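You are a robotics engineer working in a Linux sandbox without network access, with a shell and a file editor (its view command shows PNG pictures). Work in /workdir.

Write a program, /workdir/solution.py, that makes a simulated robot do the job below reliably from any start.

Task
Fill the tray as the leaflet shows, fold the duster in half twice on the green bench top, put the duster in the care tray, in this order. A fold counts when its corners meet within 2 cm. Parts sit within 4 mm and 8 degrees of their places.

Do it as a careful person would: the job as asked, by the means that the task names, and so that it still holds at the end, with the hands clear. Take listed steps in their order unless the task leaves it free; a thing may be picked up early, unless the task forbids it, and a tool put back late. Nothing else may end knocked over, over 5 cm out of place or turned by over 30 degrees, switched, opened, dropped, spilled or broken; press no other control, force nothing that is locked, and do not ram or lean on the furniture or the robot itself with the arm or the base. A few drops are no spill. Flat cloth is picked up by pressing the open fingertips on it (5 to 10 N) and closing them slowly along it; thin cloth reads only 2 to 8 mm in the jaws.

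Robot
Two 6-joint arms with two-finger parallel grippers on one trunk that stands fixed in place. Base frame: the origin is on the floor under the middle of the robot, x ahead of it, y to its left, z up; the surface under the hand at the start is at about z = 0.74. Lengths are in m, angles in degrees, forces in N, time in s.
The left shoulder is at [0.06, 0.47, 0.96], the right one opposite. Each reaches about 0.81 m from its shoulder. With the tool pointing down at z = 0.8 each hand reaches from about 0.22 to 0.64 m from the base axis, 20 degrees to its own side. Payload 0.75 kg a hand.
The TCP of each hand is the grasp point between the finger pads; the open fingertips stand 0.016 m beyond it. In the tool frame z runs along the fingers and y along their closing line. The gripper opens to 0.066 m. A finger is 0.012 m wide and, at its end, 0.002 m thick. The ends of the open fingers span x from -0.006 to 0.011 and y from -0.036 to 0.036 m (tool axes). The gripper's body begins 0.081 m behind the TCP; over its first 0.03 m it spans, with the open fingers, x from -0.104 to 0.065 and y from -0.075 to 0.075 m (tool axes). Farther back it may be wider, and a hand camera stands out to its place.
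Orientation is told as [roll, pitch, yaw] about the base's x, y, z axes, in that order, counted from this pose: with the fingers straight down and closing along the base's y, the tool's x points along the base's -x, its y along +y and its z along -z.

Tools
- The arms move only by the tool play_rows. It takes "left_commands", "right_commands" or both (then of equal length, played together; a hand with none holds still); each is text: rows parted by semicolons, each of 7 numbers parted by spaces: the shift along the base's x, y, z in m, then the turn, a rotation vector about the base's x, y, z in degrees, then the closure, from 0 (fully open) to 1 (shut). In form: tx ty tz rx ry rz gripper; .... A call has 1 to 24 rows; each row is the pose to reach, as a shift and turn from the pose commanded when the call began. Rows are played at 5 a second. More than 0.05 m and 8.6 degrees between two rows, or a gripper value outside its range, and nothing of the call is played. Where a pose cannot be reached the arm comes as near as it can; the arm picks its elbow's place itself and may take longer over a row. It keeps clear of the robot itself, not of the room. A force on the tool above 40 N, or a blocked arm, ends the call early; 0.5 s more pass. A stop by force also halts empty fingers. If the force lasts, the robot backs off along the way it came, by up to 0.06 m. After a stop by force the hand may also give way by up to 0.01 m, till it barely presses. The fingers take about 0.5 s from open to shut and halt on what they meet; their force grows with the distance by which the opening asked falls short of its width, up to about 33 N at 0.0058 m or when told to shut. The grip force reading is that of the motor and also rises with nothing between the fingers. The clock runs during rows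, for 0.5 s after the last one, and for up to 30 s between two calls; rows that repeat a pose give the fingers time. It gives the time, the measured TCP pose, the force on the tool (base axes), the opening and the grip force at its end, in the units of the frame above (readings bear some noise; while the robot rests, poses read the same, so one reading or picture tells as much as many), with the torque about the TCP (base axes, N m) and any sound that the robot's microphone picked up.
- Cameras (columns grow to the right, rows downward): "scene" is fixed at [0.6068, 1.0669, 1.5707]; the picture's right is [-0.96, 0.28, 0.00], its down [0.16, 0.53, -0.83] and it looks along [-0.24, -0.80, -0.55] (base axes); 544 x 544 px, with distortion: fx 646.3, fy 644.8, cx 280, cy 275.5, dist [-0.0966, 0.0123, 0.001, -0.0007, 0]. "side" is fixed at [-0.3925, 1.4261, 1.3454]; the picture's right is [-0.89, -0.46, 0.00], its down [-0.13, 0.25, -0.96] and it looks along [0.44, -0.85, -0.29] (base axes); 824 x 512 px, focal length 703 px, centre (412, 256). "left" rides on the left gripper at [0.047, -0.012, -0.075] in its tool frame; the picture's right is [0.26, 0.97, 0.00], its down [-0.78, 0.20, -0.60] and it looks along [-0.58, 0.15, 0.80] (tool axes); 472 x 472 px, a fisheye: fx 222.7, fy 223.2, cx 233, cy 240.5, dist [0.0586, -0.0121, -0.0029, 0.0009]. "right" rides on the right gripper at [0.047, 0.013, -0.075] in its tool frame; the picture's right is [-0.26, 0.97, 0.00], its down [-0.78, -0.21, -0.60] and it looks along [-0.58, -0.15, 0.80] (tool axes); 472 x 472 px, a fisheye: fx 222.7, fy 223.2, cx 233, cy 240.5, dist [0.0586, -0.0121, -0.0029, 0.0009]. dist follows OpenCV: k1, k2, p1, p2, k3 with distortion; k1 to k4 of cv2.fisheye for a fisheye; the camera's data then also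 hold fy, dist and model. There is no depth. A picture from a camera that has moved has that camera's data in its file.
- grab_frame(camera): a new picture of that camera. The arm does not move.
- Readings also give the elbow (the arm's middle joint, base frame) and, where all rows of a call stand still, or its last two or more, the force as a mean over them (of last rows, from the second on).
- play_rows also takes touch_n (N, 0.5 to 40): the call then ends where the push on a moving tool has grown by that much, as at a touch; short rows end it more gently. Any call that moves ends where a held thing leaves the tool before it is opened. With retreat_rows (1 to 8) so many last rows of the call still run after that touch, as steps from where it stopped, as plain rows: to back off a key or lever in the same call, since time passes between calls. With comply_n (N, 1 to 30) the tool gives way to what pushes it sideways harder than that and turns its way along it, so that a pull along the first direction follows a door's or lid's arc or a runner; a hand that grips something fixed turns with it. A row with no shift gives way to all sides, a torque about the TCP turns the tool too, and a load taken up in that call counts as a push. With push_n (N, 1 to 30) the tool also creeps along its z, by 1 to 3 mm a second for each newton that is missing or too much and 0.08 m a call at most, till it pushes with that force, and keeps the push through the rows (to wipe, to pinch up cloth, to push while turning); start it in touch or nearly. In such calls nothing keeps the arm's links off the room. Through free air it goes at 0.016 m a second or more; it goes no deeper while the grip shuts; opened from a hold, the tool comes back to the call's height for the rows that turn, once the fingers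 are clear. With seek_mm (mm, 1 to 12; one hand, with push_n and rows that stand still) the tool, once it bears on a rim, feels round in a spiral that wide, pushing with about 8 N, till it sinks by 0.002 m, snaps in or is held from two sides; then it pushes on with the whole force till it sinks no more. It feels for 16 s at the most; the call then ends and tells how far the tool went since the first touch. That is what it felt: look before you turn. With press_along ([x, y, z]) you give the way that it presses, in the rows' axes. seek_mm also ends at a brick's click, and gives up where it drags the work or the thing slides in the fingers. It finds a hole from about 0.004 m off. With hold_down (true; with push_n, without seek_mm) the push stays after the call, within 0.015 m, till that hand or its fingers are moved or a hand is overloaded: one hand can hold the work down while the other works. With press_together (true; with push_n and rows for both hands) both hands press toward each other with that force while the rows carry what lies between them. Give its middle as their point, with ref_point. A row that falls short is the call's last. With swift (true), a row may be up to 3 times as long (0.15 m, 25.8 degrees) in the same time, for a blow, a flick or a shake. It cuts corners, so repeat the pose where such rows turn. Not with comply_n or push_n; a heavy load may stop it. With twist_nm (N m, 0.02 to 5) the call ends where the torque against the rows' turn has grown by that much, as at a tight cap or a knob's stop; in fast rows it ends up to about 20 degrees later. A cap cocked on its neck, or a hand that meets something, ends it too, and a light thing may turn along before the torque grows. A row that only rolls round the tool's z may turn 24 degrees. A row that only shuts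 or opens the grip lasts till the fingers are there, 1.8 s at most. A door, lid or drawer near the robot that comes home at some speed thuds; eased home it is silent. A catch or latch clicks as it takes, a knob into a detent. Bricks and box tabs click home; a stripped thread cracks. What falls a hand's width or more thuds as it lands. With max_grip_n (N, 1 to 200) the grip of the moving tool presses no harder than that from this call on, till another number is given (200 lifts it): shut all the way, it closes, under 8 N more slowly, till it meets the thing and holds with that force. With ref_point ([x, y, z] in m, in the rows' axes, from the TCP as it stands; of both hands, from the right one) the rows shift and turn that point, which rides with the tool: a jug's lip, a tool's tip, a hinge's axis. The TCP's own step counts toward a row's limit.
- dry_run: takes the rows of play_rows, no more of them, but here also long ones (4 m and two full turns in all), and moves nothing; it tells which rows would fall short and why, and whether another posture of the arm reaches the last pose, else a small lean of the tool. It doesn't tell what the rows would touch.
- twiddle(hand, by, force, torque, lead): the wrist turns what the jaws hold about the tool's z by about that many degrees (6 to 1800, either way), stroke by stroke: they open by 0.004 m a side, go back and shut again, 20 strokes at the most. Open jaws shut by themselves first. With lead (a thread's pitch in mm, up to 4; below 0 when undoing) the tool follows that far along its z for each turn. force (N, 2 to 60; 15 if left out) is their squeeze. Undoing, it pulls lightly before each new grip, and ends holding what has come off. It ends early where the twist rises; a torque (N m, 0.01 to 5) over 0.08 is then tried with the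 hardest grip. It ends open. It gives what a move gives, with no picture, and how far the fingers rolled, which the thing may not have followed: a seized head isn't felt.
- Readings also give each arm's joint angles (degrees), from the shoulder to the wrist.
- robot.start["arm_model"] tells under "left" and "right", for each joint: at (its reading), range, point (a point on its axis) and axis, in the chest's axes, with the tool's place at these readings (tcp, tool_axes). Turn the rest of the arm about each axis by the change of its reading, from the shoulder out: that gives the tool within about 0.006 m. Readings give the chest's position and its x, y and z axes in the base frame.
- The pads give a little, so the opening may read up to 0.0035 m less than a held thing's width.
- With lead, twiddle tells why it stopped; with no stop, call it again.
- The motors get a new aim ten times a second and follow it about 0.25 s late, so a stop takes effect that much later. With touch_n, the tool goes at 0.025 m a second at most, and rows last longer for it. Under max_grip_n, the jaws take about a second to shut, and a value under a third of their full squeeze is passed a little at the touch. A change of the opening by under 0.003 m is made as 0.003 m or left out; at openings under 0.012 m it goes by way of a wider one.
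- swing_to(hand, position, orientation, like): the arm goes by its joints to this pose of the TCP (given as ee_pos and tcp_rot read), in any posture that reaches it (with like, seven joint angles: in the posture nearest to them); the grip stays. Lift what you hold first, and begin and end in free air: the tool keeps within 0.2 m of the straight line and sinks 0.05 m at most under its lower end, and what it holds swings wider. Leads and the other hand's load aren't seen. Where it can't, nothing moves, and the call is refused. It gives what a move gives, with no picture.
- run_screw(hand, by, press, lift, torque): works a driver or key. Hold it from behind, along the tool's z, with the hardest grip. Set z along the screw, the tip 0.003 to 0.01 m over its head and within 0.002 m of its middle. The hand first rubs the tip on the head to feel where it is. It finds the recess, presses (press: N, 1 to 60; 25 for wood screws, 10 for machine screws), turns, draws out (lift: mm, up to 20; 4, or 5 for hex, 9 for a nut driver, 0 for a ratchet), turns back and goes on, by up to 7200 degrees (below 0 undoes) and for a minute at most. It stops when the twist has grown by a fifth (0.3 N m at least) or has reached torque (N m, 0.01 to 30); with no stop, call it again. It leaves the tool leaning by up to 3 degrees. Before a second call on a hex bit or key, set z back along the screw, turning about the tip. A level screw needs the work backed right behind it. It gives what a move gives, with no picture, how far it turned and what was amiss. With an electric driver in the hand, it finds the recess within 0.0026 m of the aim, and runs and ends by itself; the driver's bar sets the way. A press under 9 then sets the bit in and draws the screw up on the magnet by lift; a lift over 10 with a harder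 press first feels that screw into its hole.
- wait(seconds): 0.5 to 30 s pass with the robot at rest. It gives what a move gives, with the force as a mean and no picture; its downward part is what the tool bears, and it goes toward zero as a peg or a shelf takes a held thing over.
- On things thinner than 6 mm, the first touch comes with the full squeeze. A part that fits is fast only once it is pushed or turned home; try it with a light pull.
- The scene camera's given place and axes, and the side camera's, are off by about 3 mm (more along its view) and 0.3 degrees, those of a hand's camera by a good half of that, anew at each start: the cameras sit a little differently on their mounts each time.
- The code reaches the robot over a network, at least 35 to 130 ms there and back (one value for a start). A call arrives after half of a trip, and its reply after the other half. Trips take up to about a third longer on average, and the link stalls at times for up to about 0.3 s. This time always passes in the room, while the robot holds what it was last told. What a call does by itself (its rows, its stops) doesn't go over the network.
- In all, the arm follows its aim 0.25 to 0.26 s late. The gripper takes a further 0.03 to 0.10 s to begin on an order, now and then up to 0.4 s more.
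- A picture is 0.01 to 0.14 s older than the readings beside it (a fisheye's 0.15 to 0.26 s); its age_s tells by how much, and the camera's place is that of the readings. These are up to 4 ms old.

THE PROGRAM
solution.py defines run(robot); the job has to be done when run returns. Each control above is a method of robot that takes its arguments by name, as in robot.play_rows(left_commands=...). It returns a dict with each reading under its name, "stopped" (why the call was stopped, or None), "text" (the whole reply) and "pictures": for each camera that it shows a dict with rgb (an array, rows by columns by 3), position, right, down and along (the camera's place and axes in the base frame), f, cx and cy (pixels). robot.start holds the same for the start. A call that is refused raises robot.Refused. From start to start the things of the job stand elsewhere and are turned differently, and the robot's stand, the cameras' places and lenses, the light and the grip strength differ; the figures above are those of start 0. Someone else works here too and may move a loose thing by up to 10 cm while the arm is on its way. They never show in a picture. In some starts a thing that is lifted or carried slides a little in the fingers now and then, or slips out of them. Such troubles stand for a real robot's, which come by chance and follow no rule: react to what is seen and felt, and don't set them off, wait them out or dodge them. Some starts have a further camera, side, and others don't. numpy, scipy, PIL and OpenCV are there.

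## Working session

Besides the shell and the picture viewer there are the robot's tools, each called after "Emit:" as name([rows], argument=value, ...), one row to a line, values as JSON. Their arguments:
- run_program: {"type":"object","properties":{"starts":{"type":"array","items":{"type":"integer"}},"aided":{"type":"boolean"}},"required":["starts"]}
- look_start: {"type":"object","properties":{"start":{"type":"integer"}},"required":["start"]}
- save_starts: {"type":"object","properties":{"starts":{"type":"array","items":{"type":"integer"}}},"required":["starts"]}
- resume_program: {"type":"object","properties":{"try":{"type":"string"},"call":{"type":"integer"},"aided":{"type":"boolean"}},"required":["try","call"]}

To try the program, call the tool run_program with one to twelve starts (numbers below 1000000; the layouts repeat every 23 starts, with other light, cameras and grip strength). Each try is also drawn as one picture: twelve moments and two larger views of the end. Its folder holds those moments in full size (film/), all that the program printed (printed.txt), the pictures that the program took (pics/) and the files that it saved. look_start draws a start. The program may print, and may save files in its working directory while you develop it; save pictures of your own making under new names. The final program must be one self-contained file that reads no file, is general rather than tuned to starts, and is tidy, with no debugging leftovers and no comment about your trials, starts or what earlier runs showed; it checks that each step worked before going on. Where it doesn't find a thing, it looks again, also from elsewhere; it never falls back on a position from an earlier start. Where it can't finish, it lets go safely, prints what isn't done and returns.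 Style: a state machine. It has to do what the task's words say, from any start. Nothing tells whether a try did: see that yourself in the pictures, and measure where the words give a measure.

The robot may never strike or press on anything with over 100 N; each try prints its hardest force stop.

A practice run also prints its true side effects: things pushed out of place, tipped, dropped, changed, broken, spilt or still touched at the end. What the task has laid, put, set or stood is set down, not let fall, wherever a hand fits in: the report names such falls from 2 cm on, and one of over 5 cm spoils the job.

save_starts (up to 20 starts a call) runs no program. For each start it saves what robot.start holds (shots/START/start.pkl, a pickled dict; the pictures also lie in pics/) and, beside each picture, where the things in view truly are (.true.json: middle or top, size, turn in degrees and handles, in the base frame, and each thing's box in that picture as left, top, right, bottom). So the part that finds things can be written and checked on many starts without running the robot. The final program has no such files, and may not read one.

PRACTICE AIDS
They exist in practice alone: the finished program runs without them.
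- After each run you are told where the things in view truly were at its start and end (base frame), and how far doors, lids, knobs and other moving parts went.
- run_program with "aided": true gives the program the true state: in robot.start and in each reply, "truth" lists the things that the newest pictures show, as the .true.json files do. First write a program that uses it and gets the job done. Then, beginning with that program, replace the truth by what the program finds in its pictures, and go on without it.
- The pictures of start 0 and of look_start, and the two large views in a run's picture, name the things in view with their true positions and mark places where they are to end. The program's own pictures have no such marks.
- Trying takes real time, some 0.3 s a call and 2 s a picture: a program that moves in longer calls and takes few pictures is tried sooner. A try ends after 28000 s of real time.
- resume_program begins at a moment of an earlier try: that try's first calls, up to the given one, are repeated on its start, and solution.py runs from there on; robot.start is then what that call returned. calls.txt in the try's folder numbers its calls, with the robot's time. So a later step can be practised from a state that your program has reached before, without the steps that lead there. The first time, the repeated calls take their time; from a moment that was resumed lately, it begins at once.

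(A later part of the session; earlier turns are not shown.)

```bash
cd /workdir; cat src/s3_site.py; cd dev; cat e33.py cx.py cy.py rz.py ed.py ev.py; cat sm.py fs.py
```

```text
# ---------------------------------------------------------------- the bench

class Load:
    """A part in a hand: its frame is in the tool's, with y along the closing line."""

    def __init__(self, arm, part, frame):
        self.arm, self.part, self.frame = arm, part, frame

    @property
    def pose(self):
        return self.arm.pose @ self.frame

    @property
    def gripped(self):
        return self.arm.width > self.part.radius

    def hand_for(self, frame):
        return frame @ inverse(self.frame)


class Site:
    """What the hand cameras have shown of the bench."""

    CELLS = np.stack(np.meshgrid(np.arange(0.2, 0.8, 0.01), np.arange(-0.8, 0.66, 0.01)), axis=-1).reshape(-1, 2)
    CLOTH_HEIGHT = 0.065

    def __init__(self, body):
        self.body, self.atlas = body, Atlas(body.arms)
        self.bare = np.zeros(len(self.CELLS), bool)
        self.yellow = np.zeros(len(self.CELLS), bool)
        self.parts = []           # the marks of the parts that are still on the bench
        self.tray = None
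        self.tray_touched = False
        self.tray_seen = None     # the tray's frame in the last picture
        self.filled = 0           # how many of the leaflet's steps are done
        self.load = None

    def look(self, arm, hunt=False):
        """Takes a picture and notes what it shows; gives it and the marks of the parts in it."""
        picture = self.body.picture(arm)
        if self.load and self.load.arm is arm:
            self.see_load(picture)
        tray = self.see_tray(picture, hunt)
        fits = self.see_parts(picture)
        known = self.parts + ([self.tray] if self.tray and not self.tray_touched else [])
        everything = fits + ([tray] if tray else [])
        marks = dict(zip(everything, self.atlas.add(picture, everything, known)))
        self.tray_seen = tray and tray.frame
        if tray:
            self.tray, self.tray_touched = marks[tray], False
        seen = [marks[fit] for fit in fits]
        self.parts = seen + [m for m in self.parts if m not in seen and not self.is_gone(m, picture, seen)]
        self.see_ground(picture)
        return picture, seen

    def see_load(self, picture):
        load = self.load
        guess = picture.hand @ load.frame
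        fit = picture.fit(load.part, guess, [0.002, 0.0005, 0.002, 0.6, 2, 0.01], (5, 3, 2))
        if not fit.good(0.7):
            slid = [nudged(guess, np.r_[-drop * UP, 0, 0, 0]) @ pose(UP * load.part.grip, turn([0, lean, 0])) @ pose(-UP * load.part.grip)
                    for drop in (0, 0.006, 0.012) for lean in (-16, -8, 0, 8, 16)]
            others = [picture.fit(load.part, frame, [0.004, 0.0005, 0.004, 0.6, 6, 0.01], (10, 7, 5, 3, 2)) for frame in slid]
            fit = max([fit] + others, key=lambda f: f.share)
        if fit.good():
            load.frame = inverse(picture.hand) @ fit.frame
        picture.hide(apply(picture.hand @ load.frame, load.part.hull()))

    def see_tray(self, picture, hunt):
        fit = None
        if self.tray and dist(self.tray.pos[:2], picture.pos[:2]) < 0.3:
            shown = picture.open.copy()
            for step in range(self.filled):
                picture.hide(apply(self.tray.frame @ TRAY.seat(step), TRAY.POCKETS[step][0].hull()))
            fit = picture.fit_tray(self.tray.frame)
            picture.open = shown
        return fit or (picture.find_tray() if hunt else None)

    def see_parts(self, picture):
        def where(points):
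            near = np.linalg.norm(points - picture.pos[:2], axis=1) < min(0.3, 1.5 * (picture.pos[2] - BENCH_Z))
            return near & (points[:, 0] > 0.2) & (points[:, 0] < 0.7) & (self.from_tray(points) > 0.005)

        wanted = [pocket[0] for pocket in TRAY.POCKETS[self.filled + bool(self.load):]]
        slack = [0.004, 0.004, 0.004, 3, 3, 0.01]
        found = [fit for part in PARTS if part in wanted for fit in picture.search(part, [pose(at((0, 0)))], where, slack)
                 if fit.good(0.65 if part is CORK else 0.6)]
        again = [picture.fit_part(m.shape, m.frame, slack) for m in self.parts if where(m.pos[None, :2])[0]]
        found = [fit for fit in found + [f for f in again if f.good(0.65) and f.rate > 0.35] if tilt(fit.frame) < 12]
        fits = []
        for fit in sorted(found, key=lambda f: -f.rate * f.share):
            apart = all(dist(fit.pos, f.pos) > 0.8 * (fit.shape.radius + f.shape.radius) for f in fits)
            if apart and sum(f.shape is fit.shape for f in fits) < wanted.count(fit.shape):
                fits.append(fit)
        return fits

    def is_gone(self, mark, picture, seen):
        if any(dist(mark.pos, m.pos) < mark.shape.radius + m.shape.radius + 0.005 for m in seen):
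            return True
        axis = apply(mark.frame, UP * np.linspace(0.2, 0.9, 4)[:, None] * mark.shape.height)
        green = sample(picture.like(COLOUR["bench"]), picture.pixels(axis)) > 0.6
        return dist(mark.pos[:2], picture.pos[:2]) < 0.2 and picture.sees(axis).all() and green.all()

    def see_ground(self, picture):
        for mark in self.parts:
            picture.hide(apply(mark.frame, mark.shape.hull()))
        points = np.c_[self.CELLS, np.full(len(self.CELLS), BENCH_Z)]
        slant = np.linalg.norm(self.CELLS - picture.pos[:2], axis=1) / (picture.pos[2] - BENCH_Z)
        shown, pixels = picture.sees(points), picture.pixels(points)
        bare, yellow = (sample(picture.like(COLOUR[name]), pixels) > 0.4 for name in ("bench", "cloth"))
        steep = shown & (slant < 0.7)
        self.bare[steep], self.yellow[steep] = bare[steep], yellow[steep]
        self.bare |= shown & bare & (slant < 1.5)
        self.yellow &= ~self.bare & (self.from_tray(self.CELLS) > 0.01)

    def from_tray(self, points):
        """How far these points (x, y) lie outside the tray."""
        if not self.tray:
            return np.ones(len(points))
        local = (points - self.tray.pos[:2]) @ self.tray.frame[:2, :2]
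        return (np.abs(local) - TRAY.HALF).max(axis=1)

    def obstacles(self, but=None):
        """Rows of x, y, radius and height."""
        parts = [[*m.pos[:2], m.shape.radius, m.shape.height] for m in self.parts if m is not but]
        cloth = [[*cell, -0.01, self.CLOTH_HEIGHT] for cell in self.CELLS[self.yellow]]
        tray = [[*cell, 0.005, TRAY.HEIGHT] for cell in self.CELLS[np.abs(self.from_tray(self.CELLS) + 0.005) < 0.006]]
        return np.array(parts + cloth + tray + [[9, 9, 0, 0]])
from cy import *
def run(robot):
    job=prepare(robot); spies(job); job.handlers[State.SURVEY](); clear(job); f=job.folding; b=job.body; f.find_front(); save(job); log('front',f.edges); END[0]=620
    state=State.SPREAD
    while ev.REC.clock<END[0]:
        state=go(job,state,60,[State.STOW])
        if state is State.STOW: state=State.PEEL
"""cloth experiments: survey, parts cleared away with the truth"""
import ev, traceback
from ev import *
from data import NAME
def corners():
    d=ev.REC.thing('duster'); return np.array(d[0]['own_corners']) if d else None
def dus(tag,job=None,cam=None):
    if cam: job.body.call('grab_frame',camera=cam)
    d=ev.REC.thing('duster')
    log('  TRUE',tag,d and (' '.join('(%d %d %d)'%tuple(x) for x in corners()*1000),d[0]['lies_open'],d[0]['top_z']))
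def clear(job):
    b=job.body; job.body.call('grab_frame',camera='scene')
    T=[t for t in ev.REC.start['truth']+ev.REC.truth if t['name'] in NAME]; P=[]
    for t in T:
        if all(dist(t['centre'],u['centre'])>0.01 for u in P): P.append(t)
    for k,t in enumerate(sorted(P,key=lambda t:-t['foot_top_z'][1])):
        p=at(t['centre'],NAME[t['name']].grip-0.005); arm=b.left if p[1]>-0.03 else b.right; b.park(b.other(arm)); s=np.sign(arm.shoulder[1])
        h=job.folding.leaning(arm,p,arm.azimuth(p))
        b.move({arm:[raised(arm.pose,0.14),(raised(h,0.13),FULL_OPEN),h]},step=0.049,rest=1); b.grip({arm:0})
        b.move({arm:[raised(h,0.15),tool([0.3+0.05*k,0.75*s,0.88]),tool([0.3+0.05*k,0.75*s,0.8])]},step=0.049); b.grip({arm:FULL_OPEN},rest=0)
    job.site.parts=[]
def begin(robot):
    job=prepare(robot); job.handlers[State.SURVEY](); clear(job); log('place',job.folding.place*1000)
    def say(s,o,*a):
        c,st=o.quad(); dus('look')
        return 'area %.2f stray %.0f quad %s'%(o.area/SIDE**2,st*1000,(c[:,:2]*1000).ravel())
    spy(Folding,'look',say)
    spy(Folding,'pinch',lambda s,r,arm,*a,**k:'%s %.1f'%(arm.side,arm.width*1000))
    spy(Folding,'spread',lambda s,r:' '.join('%s%s'%(a.side,h[:2,3]*1000) for a,h in s.grasps.items()))
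    return job
def flatten(job,n=14):
    state=State.SPREAD
    for _ in range(n):
        try: state=job.handlers[state]()
        except Setback as e:
            job.folding.release(job.body.arms); state=State.SPREAD
        if state is State.FOLD: return True
def crumple(job):
    f=job.folding; b=job.body; r=f.random; o=f.outline
    for _ in range(200):
        p=at(o.middle[:2]+r.uniform(-0.12,0.12,2)); h=f.level(b.left,p,r.uniform(0,180))
        if o.covers(p) and h is not None: break
    f.grasps={b.left:h}
    try:
        f.take(); q=at((r.uniform(0.38,0.5),r.uniform(0.0,0.25)))
        b.move({b.left:[f.leaning(b.left,x,0) for x in (p+UP*0.3,q+UP*0.33,q+UP*0.12)]})
    except Setback: pass
    f.release([b.left]); o.middle=q
def run(robot):
    job=begin(robot); job.folding.random=np.random.default_rng(int(abs(robot.start['left_ee_pos'][0])*1e4))
    for k in range(2):
        log('FLAT',flatten(job))
        if k==0: crumple(job)
"""the real program with a log of the cloth steps"""
from cx import *
import pickle,os
def gaps(c): 
    if c is None: return '-'
    return ' '.join('%d%d:%.0f'%(i,j,dist(c[i],c[j])*1e3) for i in range(4) for j in range(i) if dist(c[i],c[j])<0.1)
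def spies(job):
    f=job.folding; L,R=job.body.arms
    def say(s,o,*a):
        dus('look')
        return 'area %.2f stray %.0f fit %.0f sides %s diag %s front %.0f quad %s GAPS %s'%(o.area/SIDE**2,o.stray*1000,1000*o.misfit(SIDE/max(s.folds,1),SIDE/(2 if s.folds else 1)),(o.sides*1e3).round(),(o.diagonals*1e3).round(),s.front*1e3,(o.corners[:,:2]*1000).round().ravel(),gaps(corners()))
    spy(Folding,'look',say)
    def pin(s,r,hands,*a,**k):
        dus('pinched',job,'scene')
        return ' '.join('%s %.1f %s'%(x.side,x.width*1000,(fingertips(x)*1e3).round()) for x in hands)+' GAPS '+gaps(corners())
    spy(Handling,'pinch',pin)
    def st(s,r,most):
        dus('hanging',job,'scene'); return 'span %.0f of %.0f pull %.1f widths %.1f %.1f GAPS %s'%(r*1e3,most*1e3,(R.force-L.force)[1],L.width*1e3,R.width*1e3,gaps(corners()))
    spy(Handling,'stretch',st)
    spy(Folding,'choose_pair',lambda s,r,t:r and 'most %.0f %s'%(s.plan[1]*1e3,'back' if s.plan[2] else 'forth'))
    spy(Handling,'stroke',lambda s,r,arms,opening,*a:opening==0 and ' '.join('%.1f'%(x.width*1e3) for x in arms))
    spy(Handling,'draw_apart',lambda s,r,h,l:'%.0f'%(l*1e3))
    def conf(s,r): dus('end',job,'scene'); return 'GAPS '+gaps(corners())
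    spy(Folding,'confirm',conf)
    p0=Handling.press
    def press(s,hands,*a):
        log('   press',*['%s%.0f/%.0f'%((apply(h,FINGERTIPS[:3,3])[:2]*1e3).round(),heading(h[:3,1])-90,180-tilt(h)) for h in hands.values()]); return p0(s,hands,*a)
    Handling.press=press
    r0=Handling.release
    def release(s,arms,*a):
        if len(arms)==2: dus('placed',job,'scene'); log('   tips',*[(fingertips(x)*1e3).round() for x in arms],'GAPS',gaps(corners()))
        return r0(s,arms,*a)
    Handling.release=release
END=[9999]
def go(job,state,n=40,until=()):
    for _ in range(n):
        try: state=job.handlers[state]()
        except Setback as e: state=job.handlers0[state].__self__.recover()
        if state is State.DONE or state in until or (ev.REC.clock>END[0] and state in(State.SPREAD,State.PEEL)): break
    log('END',state); return state
def save(job):
    pickle.dump({a.side:(a.errors,a.camera_shift) for a in job.body.arms},open('cal.pkl','wb')); pickle.dump(job.site.tray.frame,open('tray.pkl','wb')); pickle.dump(job.folding.edges,open('edge.pkl','wb'))
def run(robot):
    job=prepare(robot); spies(job); state=go(job,State.SURVEY,50,[State.SPREAD]); save(job); log('FILLED',job.site.filled)
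    if state is State.SPREAD:
        state=go(job,state,30,[State.STOW,State.PEEL])
        if state in (State.STOW,State.PEEL): go(job,State.PEEL,30,[State.PEEL])
"""resumed cloth experiments"""
from cy import *
from rs import resume
def variant(): return int(os.path.basename(os.getcwd())[:3])-int(open('/workdir/dev/first').read())
def start(robot,run):
    job=resume(robot,run); spies(job); job.site.tray=Mark(TRAY,pickle.load(open(f'/workdir/runs/{run}/tray.pkl','rb'))); job.site.look=lambda *a,**k:None
    f=job.folding; f.edges=pickle.load(open(f'/workdir/runs/{run}/edge.pkl','rb')); f.spot=at((0.42,0))
    for a in job.body.arms:
        if a.width<0.012: a.aim_width=0
    return job
def here(): return '%s_%s'%(open('/workdir/dev/base').read().strip(),os.path.basename(os.getcwd()).split('_')[1])
def pairs(job,tag,n=110):
    job.body.call('grab_frame',camera='scene'); c=corners()*1e3
    log('  P',tag,*['%d%d%s'%(i,j,(c[i]-c[j]).round().astype(int)) for i in range(4) for j in range(i) if dist(c[i],c[j])<n],'abs',*[q.round().astype(int) for q in c])
"""rep(file, old, new): exact, unique replacement in src"""
def rep(f,old,new):
    p=('/workdir/src/'+f+'.py') if not f.endswith('.py') else f; s=open(p).read()
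    assert s.count(old)==1,(f,s.count(old),old[:60])
    open(p,'w').write(s.replace(old,new))
def between(f,a,b,new):
    p=('/workdir/src/'+f+'.py') if not f.endswith('.py') else f; s=open(p).read()
    assert s.count(a)==1,(f,s.count(a),a[:60]); i=s.index(a); j=s.index(b,i+1) if b else len(s)
    open(p,'w').write(s[:i]+new+s[j:])
"""runs the real program, with a log (log.txt) of states and stops"""
import sol
from sol import *
from harness import *
np.set_printoptions(precision=1,suppress=True,linewidth=200)
K=np.r_[[1e3]*3,1,1,1]
LOG=None
def log(*a): print('%d %.0f'%(REC.n,REC.clock),*a,file=LOG,flush=True)
def spy(cls,name,say):
    f=getattr(cls,name)
    def g(self,*a,**k):
        r=f(self,*a,**k); t=say(self,r,*a,**k)
        if t: log('  ',name,t)
        return r
    setattr(cls,name,g)
def prepare(robot):
    global LOG,REC
    LOG=open('log.txt','w'); REC=Rec(robot); job=Job(REC)
    def hook(n,k,r):
        if r.get('stopped'): log('     stop',r['stopped'][:110])
        if 'seek_mm' in k: log('     seek',[v for q,v in r.items() if 'went' in q])
    REC.hook=hook
    job.handlers0=dict(job.handlers)
    for s,h in list(job.handlers.items()):
        def g(s=s,h=h):
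            log(s.name)
            try: return getattr(h.__self__,h.__name__)() if hasattr(h,'__self__') else h()
            except Setback as e: log('SETBACK',str(e)[:150]); raise
        g.__self__=h.__self__; job.handlers[s]=g
    spy(Body,'come_down',lambda s,r,arm,T,**k:str(offset(T,arm.pose)*K))
    spy(Site,'see_load',lambda s,r,p:str(offset(tool([0,0,0]),inverse(s.load.frame))*K))
    spy(Filling,'choose',lambda s,r:r is State.PICK and '%s %s %s yaw %.0f lean %.0f %s'%(s.part.name,s.arm.side,s.mark.pos[:2]*1000,heading(s.grasp[:3,1])-90,180-tilt(s.grasp),s.direct))
    spy(Filling,'survey',lambda s,r:' '.join('%s%s%.2f'%(m.shape.name[:2],m.pos[:2]*1000,m.quality) for m in s.site.parts+[s.site.tray]))
    def rel(s,r,width):
        return None
    f0=Body.shift
    def shift(self,steps,**o):
        r=f0(self,steps,**o); st=job.site
        if 'touch_n' in o and st.load and st.tray_seen is not None: log('   in pocket',apply(inverse(st.tray_seen@TRAY.seat(st.filled)),st.load.pose[:3,3])*1000)
        return r
    Body.shift=shift
    spy(Filling,'is_seated',lambda s,r,*a:str(r))
    return job
def run(robot):
    job=prepare(robot); job.run(); log('END',job.site.filled,time.process_time())
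"""sm.py run: one compact line a start"""
import sys,glob,re
for d in sorted(glob.glob('/workdir/runs/%s_*'%sys.argv[1]),key=lambda d:int(d.split('start')[1])):
    out=[]
    for l in open(d+'/log.txt'):
        w=l.split()
        if len(w)<3: continue
        if w[2]=='look': out.append('[%s %s s%s f%s%s]'%(w[0],w[4][1:] if w[4][0]=='0' else w[4],w[6],w[8],(' '+l.split('GAPS')[1].strip()) if prev in('REVIEW',) else ''))
        elif w[2]=='SETBACK': out.append('!'+' '.join(w[3:9]))
        elif w[2]=='FILLED': out=['filled '+w[3]]
        elif w[2]=='pinch' and prev in('FOLD','PEEL'): out.append('w'+'/'.join(w[i+1] for i in range(len(w)) if w[i] in('left','right')))
        elif w[2]=='choose_pair': out.append(w[5][0]+('' if w[4]=='320' else '='))
        elif w[2]=='confirm': out.append(' '.join(w[3:]))
        elif w[2].isupper() and len(w)==3:
            prev=w[2]
            if w[2] not in('SPREAD','REVIEW','SURVEY','HANG'): out.append(w[2])
    print(d.split('_')[1],' '.join(out))
"""fs.py runs.. -> signed errors of the folds"""
import sys,glob,re,numpy as np
def C(l):
    m=re.findall(r'\((-?\d+) (-?\d+) (\d+)\)',l); return np.array(m,float) if len(m)==4 else None
for r in sys.argv[1:]:
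  for d in sorted(glob.glob('/workdir/runs/%s_*'%r),key=lambda d:int(d.split('start')[1])):
    try: L=open(d+'/log.txt').read().splitlines()
    except: continue
    last=None; pend=None; w=''
    for l in L:
        if 'TRUE look' in l and C(l) is not None: last=C(l)
        elif l.endswith(' FOLD') and last is not None: pend=last; w=''
        elif ' pinch ' in l and pend is not None: t=l.split(); w+='/'.join(t[i+1] for i in range(len(t)) if t[i] in('left','right'))
        elif 'SETBACK' in l: pend=None
        elif ' look area' in l and pend is not None:
            b,c=pend,last; pend=None; t=l.split(); seen='s%s f%s'%(t[6],t[8]); tag='%s:%s'%(d[14:].replace('_start','s'),t[0])
            D=np.linalg.norm(b[:,None,:2]-b[:,:2],axis=2)
            o=np.argsort(b[:,0]); near,far=o[:2],o[2:]
            if (D+np.eye(4)*999).min()>100:
                nr,nl=near[np.argsort(b[near,1])]; fr,fl=far[np.argsort(b[far,1])]
                print(tag,'F1',w,seen,'shear %+.0f sides L%.0f R%.0f N%.0f F%.0f z%.0f | far-near L(%+.0f %+.0f) R(%+.0f %+.0f)'%((D[nr,fl]-D[nl,fr])/1.414,D[nl,fl],D[nr,fr],D[nl,nr],D[fl,fr],b[:,2].max()-741,*(c[fl]-c[nl])[:2],*(c[fr]-c[nr])[:2]))
                top={nl,nr}
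            else:
                try: on,of=[[i for i in s if i in top][0] for s in(near,far)]; i_n,i_f=[[i for i in s if i not in top][0] for s in(near,far)]
                except Exception: on,i_n=near; of,i_f=far
                G=np.linalg.norm(c[:,None]-c,axis=2).max()
                print(tag,'   F2',w,seen,'in: inner-outer N(%+.0f %+.0f) F(%+.0f %+.0f) | out N(%+.0f %+.0f) F(%+.0f %+.0f) outer far-near(%+.0f %+.0f) WORST %.0f'%(*(b[i_n]-b[on])[:2],*((b[i_f]-b[of])[:2]*[-1,1]),*(c[i_n]-c[on])[:2],*(c[i_f]-c[of])[:2],*(c[of]-c[on])[:2],G))
```

```bash
cd /workdir/dev; python fs.py 079 068 | cut -c1-200; cat t44.py; python t44.py 2 079 | head -60 | cut -c1-220
```

```text
079s1:256 F1 2.3/2.1 s7 f10 shear +2 sides L293 R294 N290 F288 z2 | far-near L(+3 -4) R(-1 -3)
079s1:301    F2 2.3/2.3 s8 f20 in: inner-outer N(-3 +0) F(+3 -3) | out N(-19 -6) F(-13 -22) outer far-near(-5 +0) WORST 29
079s6:218 F1 2.0/2.0 s4 f9 shear -2 sides L292 R293 N287 F288 z0 | far-near L(-2 -5) R(+1 -3)
079s6:262    F2 2.5/2.5 s5 f18 in: inner-outer N(-3 -2) F(+5 +2) | out N(-14 -5) F(+1 -1) outer far-near(-3 -2) WORST 15
079s7:201 F1 1.9/1.9 s5 f7 shear +2 sides L294 R294 N289 F287 z0 | far-near L(+2 +0) R(+2 +2)
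079s7:245    F2 2.5/3.4 s8 f9 in: inner-outer N(+1 -1) F(-0 -2) | out N(+1 -3) F(-1 -3) outer far-near(-1 +1) WORST 5
079s12:194 F1 1.9/2.4 s6 f12 shear +2 sides L290 R290 N293 F292 z7 | far-near L(-8 -1) R(+1 -3)
079s12:237    F2 2.7/2.4 s10 f6 in: inner-outer N(-2 -1) F(+2 +8) | out N(-3 +0) F(-2 +12) outer far-near(+3 -15) WORST 18
079s16:249 F1 2.2/2.2 s9 f24 shear +1 sides L274 R294 N288 F288 z2 | far-near L(-29 -12) R(+2 -12)
079s16:301    F2 2.4/2.4 s13 f19 in: inner-outer N(-12 -3) F(+15 +27) | out N(-16 +3) F(-2 +28) outer far-near(-3 -16) WORST 28
079s18:296    F2 2.5/2.9 s9 f21 in: inner-outer N(-2 -2) F(+4 +1) | out N(+1 +1) F(+18 +9) outer far-near(-23 -11) WORST 29
079s21:183 F1 1.8/1.8 s7 f15 shear +1 sides L294 R293 N293 F290 z1 | far-near L(-21 -8) R(+1 -7)
079s22:213 F1 16.8/2.5 s7 f17 shear +2 sides L289 R294 N295 F290 z6 | far-near L(+18 +5) R(+1 +7)
068s7:219 F1 2.2/1.9 s7 f14 shear +12 sides L292 R290 N283 F286 z3 | far-near L(-9 +23) R(-2 +10)
068s7:263    F2 2.5/7.0 s10 f20 in: inner-outer N(+10 +3) F(-23 +11) | out N(+2 -1) F(-28 +4) outer far-near(+18 -21) WORST 28
068s12:197 F1 2.4/1.9 s7 f16 shear -14 sides L293 R292 N282 F286 z7 | far-near L(-4 -13) R(+7 -20)
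068s12:242    F2 2.4/2.7 s17 f22 in: inner-outer N(-21 -12) F(+13 +0) | out N(-18 -18) F(+2 -6) outer far-near(-1 +7) WORST 30
068s13:137 F1 2.0/2.2 s5 f15 shear +7 sides L282 R294 N292 F284 z0 | far-near L(-3 +3) R(+8 +3)
068s13:181    F2 2.6/2.7 s10 f14 in: inner-outer N(+5 -7) F(-2 +3) | out N(+0 -6) F(-3 +4) outer far-near(+5 -10) WORST 11
068s14:178 F1 2.0/2.0 s8 f18 shear +4 sides L278 R281 N291 F277 z21 | far-near L(-2 +5) R(+0 +10)
068s14:221    F2 2.7/2.3 s14 f15 in: inner-outer N(+9 +1) F(-6 +2) | out N(-14 -17) F(-17 -11) outer far-near(+4 -9) WORST 24
068s15:273 F1 7.7/1.8 s12 f13 shear +1 sides L285 R289 N290 F282 z0 | far-near L(-11 -2) R(-13 +3)
068s15:316    F2 2.6/2.4 s11 f19 in: inner-outer N(+3 +13) F(+3 +11) | out N(+0 +11) F(-11 +10) outer far-near(+5 +2) WORST 15
068s17:262 F1 6.4/2.4 s10 f7 shear -6 sides L279 R282 N284 F277 z5 | far-near L(-10 -3) R(-11 +1)
068s17:307    F2 2.4/2.4 s19 f33 in: inner-outer N(+0 +10) F(+3 +12) | out N(-20 -13) F(-3 +7) outer far-near(+3 +8) WORST 34
068s18:207 F1 1.9/2.3 s7 f14 shear -7 sides L290 R291 N289 F288 z0 | far-near L(+5 -6) R(-3 -12)
068s18:254    F2 2.6/2.7 s14 f25 in: inner-outer N(-12 -1) F(+5 -5) | out N(-18 -2) F(+9 +5) outer far-near(-1 +15) WORST 35
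068s19:172 F1 2.0/2.5 s6 f13 shear +1 sides L280 R282 N266 F287 z5 | far-near L(+0 +1) R(+2 +5)
068s19:215    F2 2.7/2.7 s11 f9 in: inner-outer N(+4 -1) F(-0 +0) | out N(+0 -5) F(+1 +1) outer far-near(-1 -2) WORST 5
068s21:266 F1 2.3/2.1 s20 f29 shear +24 sides L291 R259 N290 F280 z0 | far-near L(-2 +19) R(-6 +25)
"""stages of the folds: t44.py 1|2 runs"""
import sys,glob,re,numpy as np
def C(l):
    m=re.findall(r'\((-?\d+) (-?\d+) (\d+)\)',l); return np.array(m,float) if len(m)==4 else None
f=lambda v:'('+' '.join('%+.0f'%x for x in v)+')'
which=int(sys.argv[1])
for r in sys.argv[2:]:
  for d in sorted(glob.glob('/workdir/runs/%s_*'%r),key=lambda d:int(d.split('start')[1])):
    L=open(d+'/log.txt').read().splitlines(); last=None; b=None; top=set()
    for l in L:
        t=l.split()
        if 'TRUE look' in l and C(l) is not None: last=C(l)
        if l.endswith(' FOLD') and last is not None:
            b=last; o=np.argsort(b[:,0]); near,far=o[:2],o[2:]; D=np.linalg.norm(b[:,None,:2]-b[:,:2],axis=2); n=1 if (D+np.eye(4)*999).min()>100 else 2
            if n==1: nr,nl=near[np.argsort(b[near,1])]; fr,fl=far[np.argsort(b[far,1])]; top={nl,nr}; idx=[nl,fl,nr,fr]
            else:
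                try: on,of=[[i for i in s if i in top][0] for s in(near,far)]; i_n,i_f=[[i for i in s if i not in top][0] for s in(near,far)]
                except Exception: on,i_n=near; of,i_f=far
                idx=[on,of,i_n,i_f]
            if n!=which: b=None
            else: out='%s:%s %s'%(d[14:].replace('_start','s'),t[0],''.join(map(str,idx))); mid=b[idx[:2]].mean(0); mid2=b[idx[2:]].mean(0)
        elif b is not None and C(l) is not None and 'TRUE' in l:
            c=C(l)
            if t[3]=='pinched': out+=' moved '+''.join(f((c[i]-b[i])[:2]) for i in idx)
            elif t[3]=='hanging': out+='\n      hang '+''.join(f((c[i]-c[idx[0]])[1:]) for i in idx[1:])
            elif t[3]=='look': print(out,'laid',''.join(f((c[i]-c[idx[0]])[:2]) for i in idx[1:]),'WORST %.0f'%(np.linalg.norm(c[:,None]-c,axis=2).max() if which==2 else max(np.linalg.norm(c[idx[0]]-c[idx[1]]),np.linalg.norm(c[idx[2]]-c[idx[3]])))); b=None
        elif b is not None and t[2]=='press':
            m=np.array(re.findall(r'\[\s*(-?\d+)\.\s+(-?\d+)\.\]',l),float); out+=' aim'+f(m[0]-mid[:2])+f(m[1]-mid2[:2])
        elif b is not None and t[2]=='stroke': out+=' w'+'/'.join(t[3:])
        elif b is not None and t[2]=='pinch':
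            m=np.array(re.findall(r'\[\s*(-?\d+)\.\s+(-?\d+)\.\s+(\d+)\.\]',l),float); out+=' tips'+f(m[0,:2]-mid[:2])+f(m[1,:2]-mid2[:2])+' w%s/%s'%(t[4],t[t.index('right')+1])
        elif b is not None and t[2]=='stretch': out+=' span %s/%s pull %s'%(t[4],t[6],t[8])
079s1:274 3021 aim(+6 -24)(+18 -114) w2.3/2.3 moved (+25 +2)(-35 -6)(+26 +3)(-22 -15) tips(-2 -28)(+14 -109) w2.3/2.3
      hang (-7 -7)(-9 -18)(-22 -18) span 85/94 pull 18.2 laid (-5 +0)(-19 -6)(-18 -22) WORST 29
079s6:235 3021 aim(+4 -23)(+22 -115) w2.5/2.5 moved (+27 +4)(-34 +3)(+24 +3)(-33 +3) tips(+0 -22)(+20 -116) w2.5/2.5
      hang (-1 -6)(+0 -16)(+1 -6) span 94/94 pull 5.4 laid (-3 -2)(-14 -5)(-2 -3) WORST 15
079s7:220 3021 aim(+8 -22)(+16 -123) w2.5/3.6 moved (+27 +2)(-37 +2)(+28 +3)(-36 +1) tips(+2 -24)(+11 -125) w2.5/3.4
      hang (+4 -6)(-1 -6)(+0 -9) span 101/94 pull 8.7 laid (-1 +1)(+1 -3)(-2 -2) WORST 5
079s12:210 2310 aim(+2 -11)(+18 -106) w5.9/2.4 w2.7/2.7 moved (+27 +6)(-34 -5)(+27 +7)(-34 -4) tips(-4 -11)(+16 -104) w2.7/2.4
      hang (-19 -2)(-4 -6)(-7 -2) span 93/94 pull 7.8 laid (+3 -15)(-3 +0)(+1 -3) WORST 18
079s16:267 2310 aim(-1 -10)(+34 -120) w7.4/2.4 w2.6/7.0 w7.0/6.7 moved (+24 -12)(-23 -12)(+22 -11)(-18 -13) tips(-4 -12)(+38 -116) w2.4/2.4
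      hang (-11 -3)(+3 -17)(+18 -2) span 93/94 pull 5.8 laid (-3 -16)(-16 +3)(-5 +12) WORST 28
079s18:269 0132 aim(+6 -24)(+12 -126) w2.5/2.9 moved (+34 +1)(-27 -2)(+33 -1)(-19 -3) tips(+8 -30)(+18 -120) w2.5/2.9
      hang (-2 -5)(-3 -3)(-7 -24) span 93/94 pull 5.8 laid (-6 -3)(-1 -1)(-24 -12) WORST 29
079s21:199 0132 aim(-6 -12)(+16 -124) w6.4/2.5 w6.0/2.5 w2.8/2.3 moved (+27 +4)(-41 +2)(+28 +3)(-37 -2) tips(-12 -14)(+10 -118) w2.8/2.3
      hang (-20 -5)(-9 -9)(+3 +0) span 95/94 pull 11.8 laid (+0 -19)(-3 -3)(+2 +1) WORST 20
079s22:231 2310 laid (+230 +91)(+7 -1)(+242 +86) WORST 257
079s22:239 2310 laid (+230 +91)(+7 -1)(+242 +86) WORST 257
079s22:247 2310 laid (+230 +91)(+7 -1)(+242 +86) WORST 257
079s22:255 2310 laid (+230 +91)(+7 -1)(+242 +86) WORST 257
079s22:263 2310 laid (+230 +91)(+7 -1)(+242 +86) WORST 257
079s22:271 2310 laid (+230 +91)(+7 -1)(+242 +86) WORST 257
079s22:279 2310 laid (+230 +91)(+7 -1)(+242 +86) WORST 257
079s22:287 2310 laid (+230 +91)(+7 -1)(+242 +86) WORST 257
079s22:295 2310 laid (+230 +91)(+7 -1)(+242 +86) WORST 257
079s22:303 2310 laid (+230 +91)(+7 -1)(+242 +86) WORST 257
079s22:311 2310 laid (+230 +91)(+7 -1)(+242 +86) WORST 257
079s22:319 2310 laid (+230 +91)(+7 -1)(+242 +86) WORST 257
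079s22:327 2310 laid (+230 +91)(+7 -1)(+242 +86) WORST 257
079s22:335 2310 laid (+230 +91)(+7 -1)(+242 +86) WORST 257
079s22:343 2310 laid (+230 +91)(+7 -1)(+242 +86) WORST 257
079s22:351 2310 laid (+230 +91)(+7 -1)(+242 +86) WORST 257
079s22:359 2310 laid (+230 +91)(+7 -1)(+242 +86) WORST 257
079s22:367 2310 laid (+230 +91)(+7 -1)(+242 +86) WORST 257
079s22:375 2310 laid (+230 +91)(+7 -1)(+242 +86) WORST 257
079s22:383 2310 laid (+230 +91)(+7 -1)(+242 +86) WORST 257
079s22:391 2310 laid (+230 +91)(+7 -1)(+242 +86) WORST 257
079s22:399 2310 laid (+230 +91)(+7 -1)(+242 +86) WORST 257
079s22:407 2310 laid (+230 +91)(+7 -1)(+242 +86) WORST 257
079s22:415 2310 laid (+230 +91)(+7 -1)(+242 +86) WORST 257
079s22:423 2310 laid (+230 +91)(+7 -1)(+242 +86) WORST 257
079s22:431 2310 laid (+230 +91)(+7 -1)(+242 +86) WORST 257
079s22:439 2310 laid (+230 +91)(+7 -1)(+242 +86) WORST 257
079s22:447 2310 laid (+230 +91)(+7 -1)(+242 +86) WORST 257
079s22:455 2310 laid (+230 +91)(+7 -1)(+242 +86) WORST 257
079s22:463 2310 laid (+230 +91)(+7 -1)(+242 +86) WORST 257
079s22:471 2310 laid (+230 +91)(+7 -1)(+242 +86) WORST 257
079s22:479 2310 laid (+230 +91)(+7 -1)(+242 +86) WORST 257
079s22:487 2310 laid (+230 +91)(+7 -1)(+242 +86) WORST 257
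079s22:495 2310 laid (+230 +91)(+7 -1)(+242 +86) WORST 257
079s22:503 2310 laid (+230 +91)(+7 -1)(+242 +86) WORST 257
079s22:511 2310 laid (+230 +91)(+7 -1)(+242 +86) WORST 257
079s22:519 2310 laid (+230 +91)(+7 -1)(+242 +86) WORST 257
079s22:527 2310 laid (+230 +91)(+7 -1)(+242 +86) WORST 257
079s22:535 2310 laid (+230 +91)(+7 -1)(+242 +86) WORST 257
079s22:543 2310 laid (+230 +91)(+7 -1)(+242 +86) WORST 257
079s22:551 2310 laid (+230 +91)(+7 -1)(+242 +86) WORST 257
079s22:559 2310 laid (+230 +91)(+7 -1)(+242 +86) WORST 257
079s22:567 2310 laid (+230 +91)(+7 -1)(+242 +86) WORST 257
079s22:575 2310 laid (+230 +91)(+7 -1)(+242 +86) WORST 257
079s22:583 2310 laid (+230 +91)(+7 -1)(+242 +86) WORST 257
079s22:591 2310 laid (+230 +91)(+7 -1)(+242 +86) WORST 257
```

```bash
cd /workdir/dev; python sm.py 079 | cut -c1-520; grep -v come_down ../runs/079_start4/log.txt | sed -n '/SPREAD/,$p' | grep -E "TRUE (look|hanging|pinched)|choose_pair|stretch|press|pinch " | cut -c1-170 | tail -62
```

```text
start1 [59 .19 s35 f227] DRAG [84 .24 s39 f173] b !right hand out of reach, approached !stopped in row 4 (left hand): [101 .24 s34 f191] f [128 .44 s21 f147] f [160 .49 s36 f187] b [193 .94 s13 f29] f= [220 1.01 s5 f7] SMOOTH [230 1.03 s5 f8] FOLD w2.3/2.1 [256 .50 s7 f10 10:5 32:5] SLIDE [274 .50 s7 f12 10:5 32:4] FOLD w2.3/2.3 [301 .27 s8 f20 10:26 20:15 21:16 30:8 31:29 32:21] PEEL w1.8 [326 .53 s31 f185] DRAG
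start2 [56 .23 s19 f188] DRAG [83 .35 s27 f160] f [112 .43 s13 f183] b= [142 .93 s23 f17] f= [166 .99 s15 f12] SMOOTH [175 1.01 s18 f8] SMOOTH [185 1.01 s18 f8] SMOOTH [196 1.01 s21 f9] b= [221 .96 s12 f13] SMOOTH [231 1.00 s13 f11] SMOOTH [241 .99 s14 f10] SMOOTH [251 1.00 s14 f10] f= !the fingers missed the duster [272 1.00 s14 f12] SMOOTH [283 1.01 s10 f12] SMOOTH [294 1.01 s11 f13] SMOOTH [303 1.02 s11 f10] f= [324 1.01 s13 f14] SMOOTH [334 1.02 s11 f14] SMOOTH [344 1.01 s15 f14] SMOOTH [354 1.02 s13 f13] DRAG
start4 [59 .20 s20 f197] DRAG [82 .29 s33 f217] f [111 .47 s30 f198] b [143 .50 s20 f138] DRAG [165 .46 s30 f133] f [191 .72 s22 f111] b= [219 .86 s26 f31] f= [243 .88 s23 f33] b= [268 .88 s20 f37] f= [288 .89 s22 f27] b= [314 .87 s17 f29] DRAG
start5 [59 .22 s16 f210] DRAG [86 .31 s16 f241] f= [115 .56 s14 f116] DRAG !the fingers missed the duster [133 .56 s13 f115] DRAG [149 .31 s22 f128] f [178 .50 s13 f233] b [209 .93 s24 f23] f= [238 .96 s15 f33] b= [263 .87 s28 f41] f= [289 .91 s13 f27] b= [323 .90 s8 f29] DRAG !the fingers missed the duster
start6 [56 .22 s30 f202] DRAG [79 .29 s18 f218] f [110 .48 s13 f167] b [143 .81 s22 f56] f= [170 1.00 s4 f14] SMOOTH [179 1.04 s4 f11] SMOOTH [189 1.03 s4 f11] FOLD w2.0/2.0 [218 .52 s4 f9 10:5 32:3] SLIDE [235 .50 s11 f13 10:5 32:4] FOLD w2.5/2.5 [262 .27 s5 f18 10:2 20:11 21:12 30:5 31:4 32:15] PEEL w2.5 [283 .27 s20 f168] f [314 .23 s21 f189] f
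start7 [59 .24 s25 f188] DRAG [79 .23 s29 f157] f [109 .59 s21 f115] b= [138 .95 s13 f18] f= [166 .99 s7 f13] SMOOTH [175 1.03 s4 f9] FOLD w1.9/1.9 [201 .52 s5 f7 10:2 32:3] SLIDE [220 .51 s5 f9 10:2 32:1] FOLD w2.5/3.4 [245 .26 s8 f9 10:3 20:5 21:3 30:2 31:3 32:3] PEEL w2.1 [266 .31 s20 f218] b [296 .50 s21 f168] f [320 .31 s24 f150] f
start12 [59 .21 s21 f205] DRAG [81 .36 s19 f245] f= [108 .80 s15 f83] b= [137 .97 s13 f8] f= [166 1.04 s5 f11] FOLD w1.9/2.4 [194 .49 s6 f12 21:8 30:8] SLIDE [210 .49 s11 f9 21:7 30:8] FOLD w2.7/2.4 [237 .25 s10 f6 10:5 20:10 21:9 30:12 31:16 32:18] PEEL w3.2 [259 .33 s24 f208] f [291 .43 s20 f118] b= [318 .91 s14 f32] f=
start16 [56 .23 s24 f205] DRAG [77 .34 s36 f201] f [105 .44 s15 f195] b [134 .84 s11 f42] f= [159 .91 s9 f46] b= [190 .92 s14 f18] f= [220 1.00 s4 f10] FOLD w2.2/2.2 [249 .53 s9 f24 21:13 30:31] SLIDE [267 .52 s10 f19 21:13 30:31] FOLD w2.4/2.4 [301 .29 s13 f19 10:14 20:16 21:18 30:28 31:23 32:19] PEEL w2.2
start18 [59 .22 s32 f205] DRAG [88 .40 s30 f182] b [121 .38 s20 f185] f [149 .53 s23 f152] b [186 .87 s23 f45] f= [212 1.02 s6 f9] SMOOTH [222 1.04 s5 f9] FOLD w1.9/1.9 !right hand out of reach, approached [252 .52 s4 f8 21:4 30:8] SLIDE [269 .52 s5 f10 21:4 30:8] FOLD w2.5/2.9 [296 .27 s9 f21 10:11 20:29 21:20 30:5 31:7 32:26] PEEL w2.4 [317 .30 s16 f167] f
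start20 [56 .21 s19 f204] DRAG [77 .40 s18 f168] f [103 .43 s21 f247] b [138 .91 s22 f46] f= [165 .94 s24 f34] b= [196 .88 s24 f42] f= [221 .94 s31 f28] b= [250 .79 s14 f44] DRAG [270 .29 s17 f170] f [303 .39 s16 f201] f [330 .39 s24 f172] b
start21 [59 .27 s20 f203] DRAG [84 .35 s23 f186] f [113 .37 s1000 f284] b= [137 .99 s5 f14] SMOOTH [147 1.04 s4 f8] SMOOTH [158 1.05 s3 f9] FOLD w1.8/1.8 [183 .54 s7 f15 21:23 30:7] SLIDE [199 .54 s6 f15 21:23 30:6] FOLD w2.8/2.3 !stopped in row 4 (left hand): [232 .26 s8 f15 10:20 20:5 21:20 30:5 31:16 32:6] PEEL !the fingers missed the duster [246 .26 s10 f142] f !the fingers missed the duster [273 .26 s11 f144] f !the fingers missed the duster [300 .26 s12 f146] DRAG [326 .16 s11 f193] DRAG !the fingers missed t
start22 [59 .20 s28 f189] DRAG [82 .30 s25 f184] f [114 .36 s21 f159] b [148 .48 s29 f257] f= [176 .98 s3 f15] SMOOTH [185 1.04 s3 f9] FOLD w16.8/2.5 [213 .52 s7 f17 21:7 30:19] SLIDE [231 .46 s25 f29 21:7 30:13] FOLD !the duster no longer lies as [239 .46 s26 f29 21:7 30:13] FOLD !the duster no longer lies as [247 .46 s26 f29 21:7 30:13] FOLD !the duster no longer lies as [255 .46 s26 f29 21:7 30:13] FOLD !the duster no longer lies as [263 .46 s26 f29 21:7 30:13] FOLD !the duster no longer lies as [271 .46 s27 f29
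83 148    press [389. 198.]20/0 [413.  -7.]21/2
95 168   TRUE pinched ('(365 209 746) (443 63 741) (380 -15 759) (347 112 741)', 0.28, 0.791)
95 168    pinch left 1.9 [385. 201. 760.] right 2.9 [410. -12. 749.] GAPS 30:99
102 181   TRUE hanging ('(282 169 1041) (282 7 906) (270 -147 1074) (269 -16 922)', 0.17, 1.087)
102 181    stretch span 309 of 320 pull 15.6 widths 2.2 3.0 GAPS 31:31
111 198   TRUE look ('(500 243 744) (390 72 742) (505 -92 745) (356 65 741)', 0.46, 0.765)
111 198    choose_pair most 320 back
112 201    press [514. 203.]-12/0 [394.  69.]-249/28
124 229   TRUE pinched ('(481 223 757) (391 62 750) (507 -86 743) (372 72 741)', 0.43, 0.764)
124 229    pinch left 1.6 [506. 202. 756.] right 1.8 [393.  65. 748.] GAPS 31:23
131 240   TRUE hanging ('(396 110 1050) (410 -97 1051) (397 -156 846) (410 -87 1026)', 0.15, 1.057)
131 240    stretch span 190 of 320 pull -3.8 widths 1.6 1.8 GAPS 31:27
143 259   TRUE look ('(249 130 742) (258 -117 741) (452 -156 741) (232 -147 741)', 0.48, 0.767)
145 266    press [ 260. -136.]-239/0
158 285   TRUE pinched ('(245 125 743) (248 -125 745) (449 -158 741) (251 -139 751)', 0.48, 0.768)
158 285    pinch right 1.8 [ 258. -140.  760.] GAPS 31:16
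165 300   TRUE look ('(412 40 751) (359 158 747) (351 -39 741) (366 -106 756)', 0.44, 0.776)
165 300    choose_pair most 320 forth
166 304    press [400. 152.]40/0 [445. -76.]18/0
176 324   TRUE pinched ('(410 34 745) (351 154 745) (352 -53 743) (368 -105 754)', 0.39, 0.775)
176 324    pinch left 1.8 [391. 154. 758.] right 2.9 [437. -75. 750.] GAPS 32:56
183 334   TRUE hanging ('(256 89 875) (279 145 1029) (248 -94 989) (275 -126 946)', 0.22, 1.072)
183 334    stretch span 227 of 320 pull -0.7 widths 1.8 2.7 GAPS 32:60
191 349   TRUE look ('(318 114 748) (520 178 746) (456 -93 742) (404 -122 741)', 0.67, 0.759)
191 349    choose_pair most 213 back
192 353    press [338.  82.]5/0 [ 392. -106.]-11/0
202 375   TRUE pinched ('(315 96 744) (521 175 744) (452 -95 745) (389 -106 741)', 0.64, 0.766)
202 375    pinch left 1.8 [333.  81. 755.] right 1.8 [ 382. -103.  751.] GAPS 32:64
209 385   TRUE hanging ('(402 94 1024) (415 122 804) (436 -114 814) (419 -77 1012)', 0.17, 1.054)
209 385    stretch span 185 of 213 pull -2.4 widths 1.8 1.8 GAPS 
219 403   TRUE look ('(240 127 742) (468 120 743) (440 -120 747) (276 -123 741)', 0.81, 0.761)
219 403    choose_pair most 213 forth
220 407    press [490.  83.]2/2 [ 467. -137.]-26/0
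231 430   TRUE pinched ('(231 126 742) (481 107 741) (439 -118 756) (280 -122 741)', 0.75, 0.764)
231 430    pinch left 2.1 [477.  77. 750.] right 2.4 [ 460. -132.  750.] GAPS 
234 435   TRUE hanging ('(284 126 856) (332 122 1051) (295 -99 1078) (297 -122 891)', 0.18, 1.087)
234 435    stretch span 206 of 213 pull 22.7 widths 2.1 2.4 GAPS 
243 452   TRUE look ('(290 130 747) (523 134 743) (516 -104 745) (346 -116 741)', 0.82, 0.757)
243 452    choose_pair most 213 back
244 455    press [309.  96.]5/0 [ 361. -134.]24/0
257 480   TRUE pinched ('(284 107 744) (516 133 743) (509 -106 745) (328 -114 743)', 0.76, 0.767)
257 480    pinch left 1.9 [302.  93. 756.] right 6.2 [ 352. -126.  757.] GAPS 
259 484   TRUE hanging ('(421 118 1055) (444 97 839) (427 -102 882) (419 -92 1052)', 0.2, 1.084)
259 484    stretch span 217 of 213 pull -2.9 widths 1.8 1.8 GAPS 
268 501   TRUE look ('(245 142 742) (471 104 743) (422 -131 747) (254 -113 741)', 0.82, 0.76)
268 501    choose_pair most 213 forth
269 505    press [490.  71.]-4/4 [ 444. -148.]-21/0
277 522   TRUE pinched ('(243 144 742) (465 83 741) (420 -136 759) (258 -108 741)', 0.76, 0.766)
277 522    pinch left 2.4 [481.  67. 748.] right 4.6 [ 439. -146.  752.] GAPS 
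279 526   TRUE hanging ('(303 156 867) (312 117 1066) (303 -101 1075) (296 -93 885)', 0.18, 1.092)
279 526    stretch span 211 of 213 pull 5.4 widths 2.4 2.6 GAPS 
288 542   TRUE look ('(280 149 742) (513 149 744) (510 -106 747) (334 -103 741)', 0.82, 0.757)
288 542    choose_pair most 213 back
289 546    press [299. 115.]-2/0 [322. -77.]-22/0
298 562   TRUE pinched ('(274 125 744) (505 149 743) (498 -102 744) (323 -85 741)', 0.79, 0.769)
298 562    pinch left 1.9 [292. 113. 757.] right 1.8 [314. -75. 755.] GAPS 
305 572   TRUE hanging ('(400 97 1029) (422 127 816) (442 -105 827) (421 -83 1034)', 0.18, 1.061)
305 572    stretch span 183 of 213 pull -4.2 widths 1.9 1.8 GAPS 
314 590   TRUE look ('(238 121 743) (470 111 743) (446 -135 746) (282 -113 741)', 0.81, 0.76)
316 595    press [487.  91.]-40/0
325 609   TRUE pinched ('(249 132 743) (457 103 743) (456 -126 745) (286 -109 741)', 0.81, 0.758)
325 609    pinch left 1.8 [481.  94. 750.] GAPS 
```

```bash
cd /workdir/dev; cat t43.py; python t43.py 079s4:218 079s4:242 079s4:267 079s4:287 079s4:313 079s20:137 079s20:164 079s20:195 079s20:220 079s5:208 079s5:237 079s5:262 079s5:288 079s5:322 079s16:158
```

```text
"""top views of flat states with true corners: t43.py run:call ..."""
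from t42 import *
from base import mont,wr
def top(pics,mid,half=0.2,S=500):
    g=np.stack(np.meshgrid(np.linspace(half,-half,S)+mid[1],np.linspace(half,-half,S)+mid[0]),-1)[...,::-1]; g=np.dstack([g,np.full((S,S),0.742)])
    sums=0; W=1e-9
    for p in pics:
        px=p.pixels(g); w=sample(p.open,px)*(0.3/np.linalg.norm(g-p.pos,axis=2))**16; sums=sums+w[...,None]*sample(p.rgb,px); W=W+w
    im=np.uint8(sums/W[...,None]); f=lambda q:(int((half-(q[1]-mid[1]))/2/half*S),int((half-(q[0]-mid[0]))/2/half*S)); return im,f
if __name__=='__main__':
  ims=[]
  for a in sys.argv[1:]:
    run,n=a.split(':'); r,s=run.split('s'); st,L=calls(f'{r}_start{s}'); arms={h:Arm(h,st) for h in('left','right')}
    for h,(e,c) in pickle.load(open(f'/workdir/runs/{r}_start{s}/cal.pkl','rb')).items(): arms[h].errors,arms[h].camera_shift=e,c
    pics=[]
    for i,(name,k,rep) in enumerate(L[:int(n)+1]):
        if 'left_ee_pos' in rep:
            for x in arms.values(): x.read(rep)
        if i+1>=int(n): pics.append(Picture(rep['pictures'][k['camera']],arms[k['camera']])); c=np.array([t for t in rep['truth'] if t['name']=='duster'][0]['own_corners'])
    im,f=top(pics,c.mean(0)); im=np.uint8(np.clip((im.astype(float)-100)*1.7,0,255))
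    for j,q in enumerate(c): cv2.circle(im,f(q),3,(255,0,0),1); cv2.putText(im,str(j),f(q),0,0.5,(0,0,255),1)
    cv2.putText(im,a,(3,14),0,0.5,(255,0,255),2); ims.append(im)
  wr(mont([cv2.resize(i,(375,375),interpolation=cv2.INTER_AREA) for i in ims],4))
```

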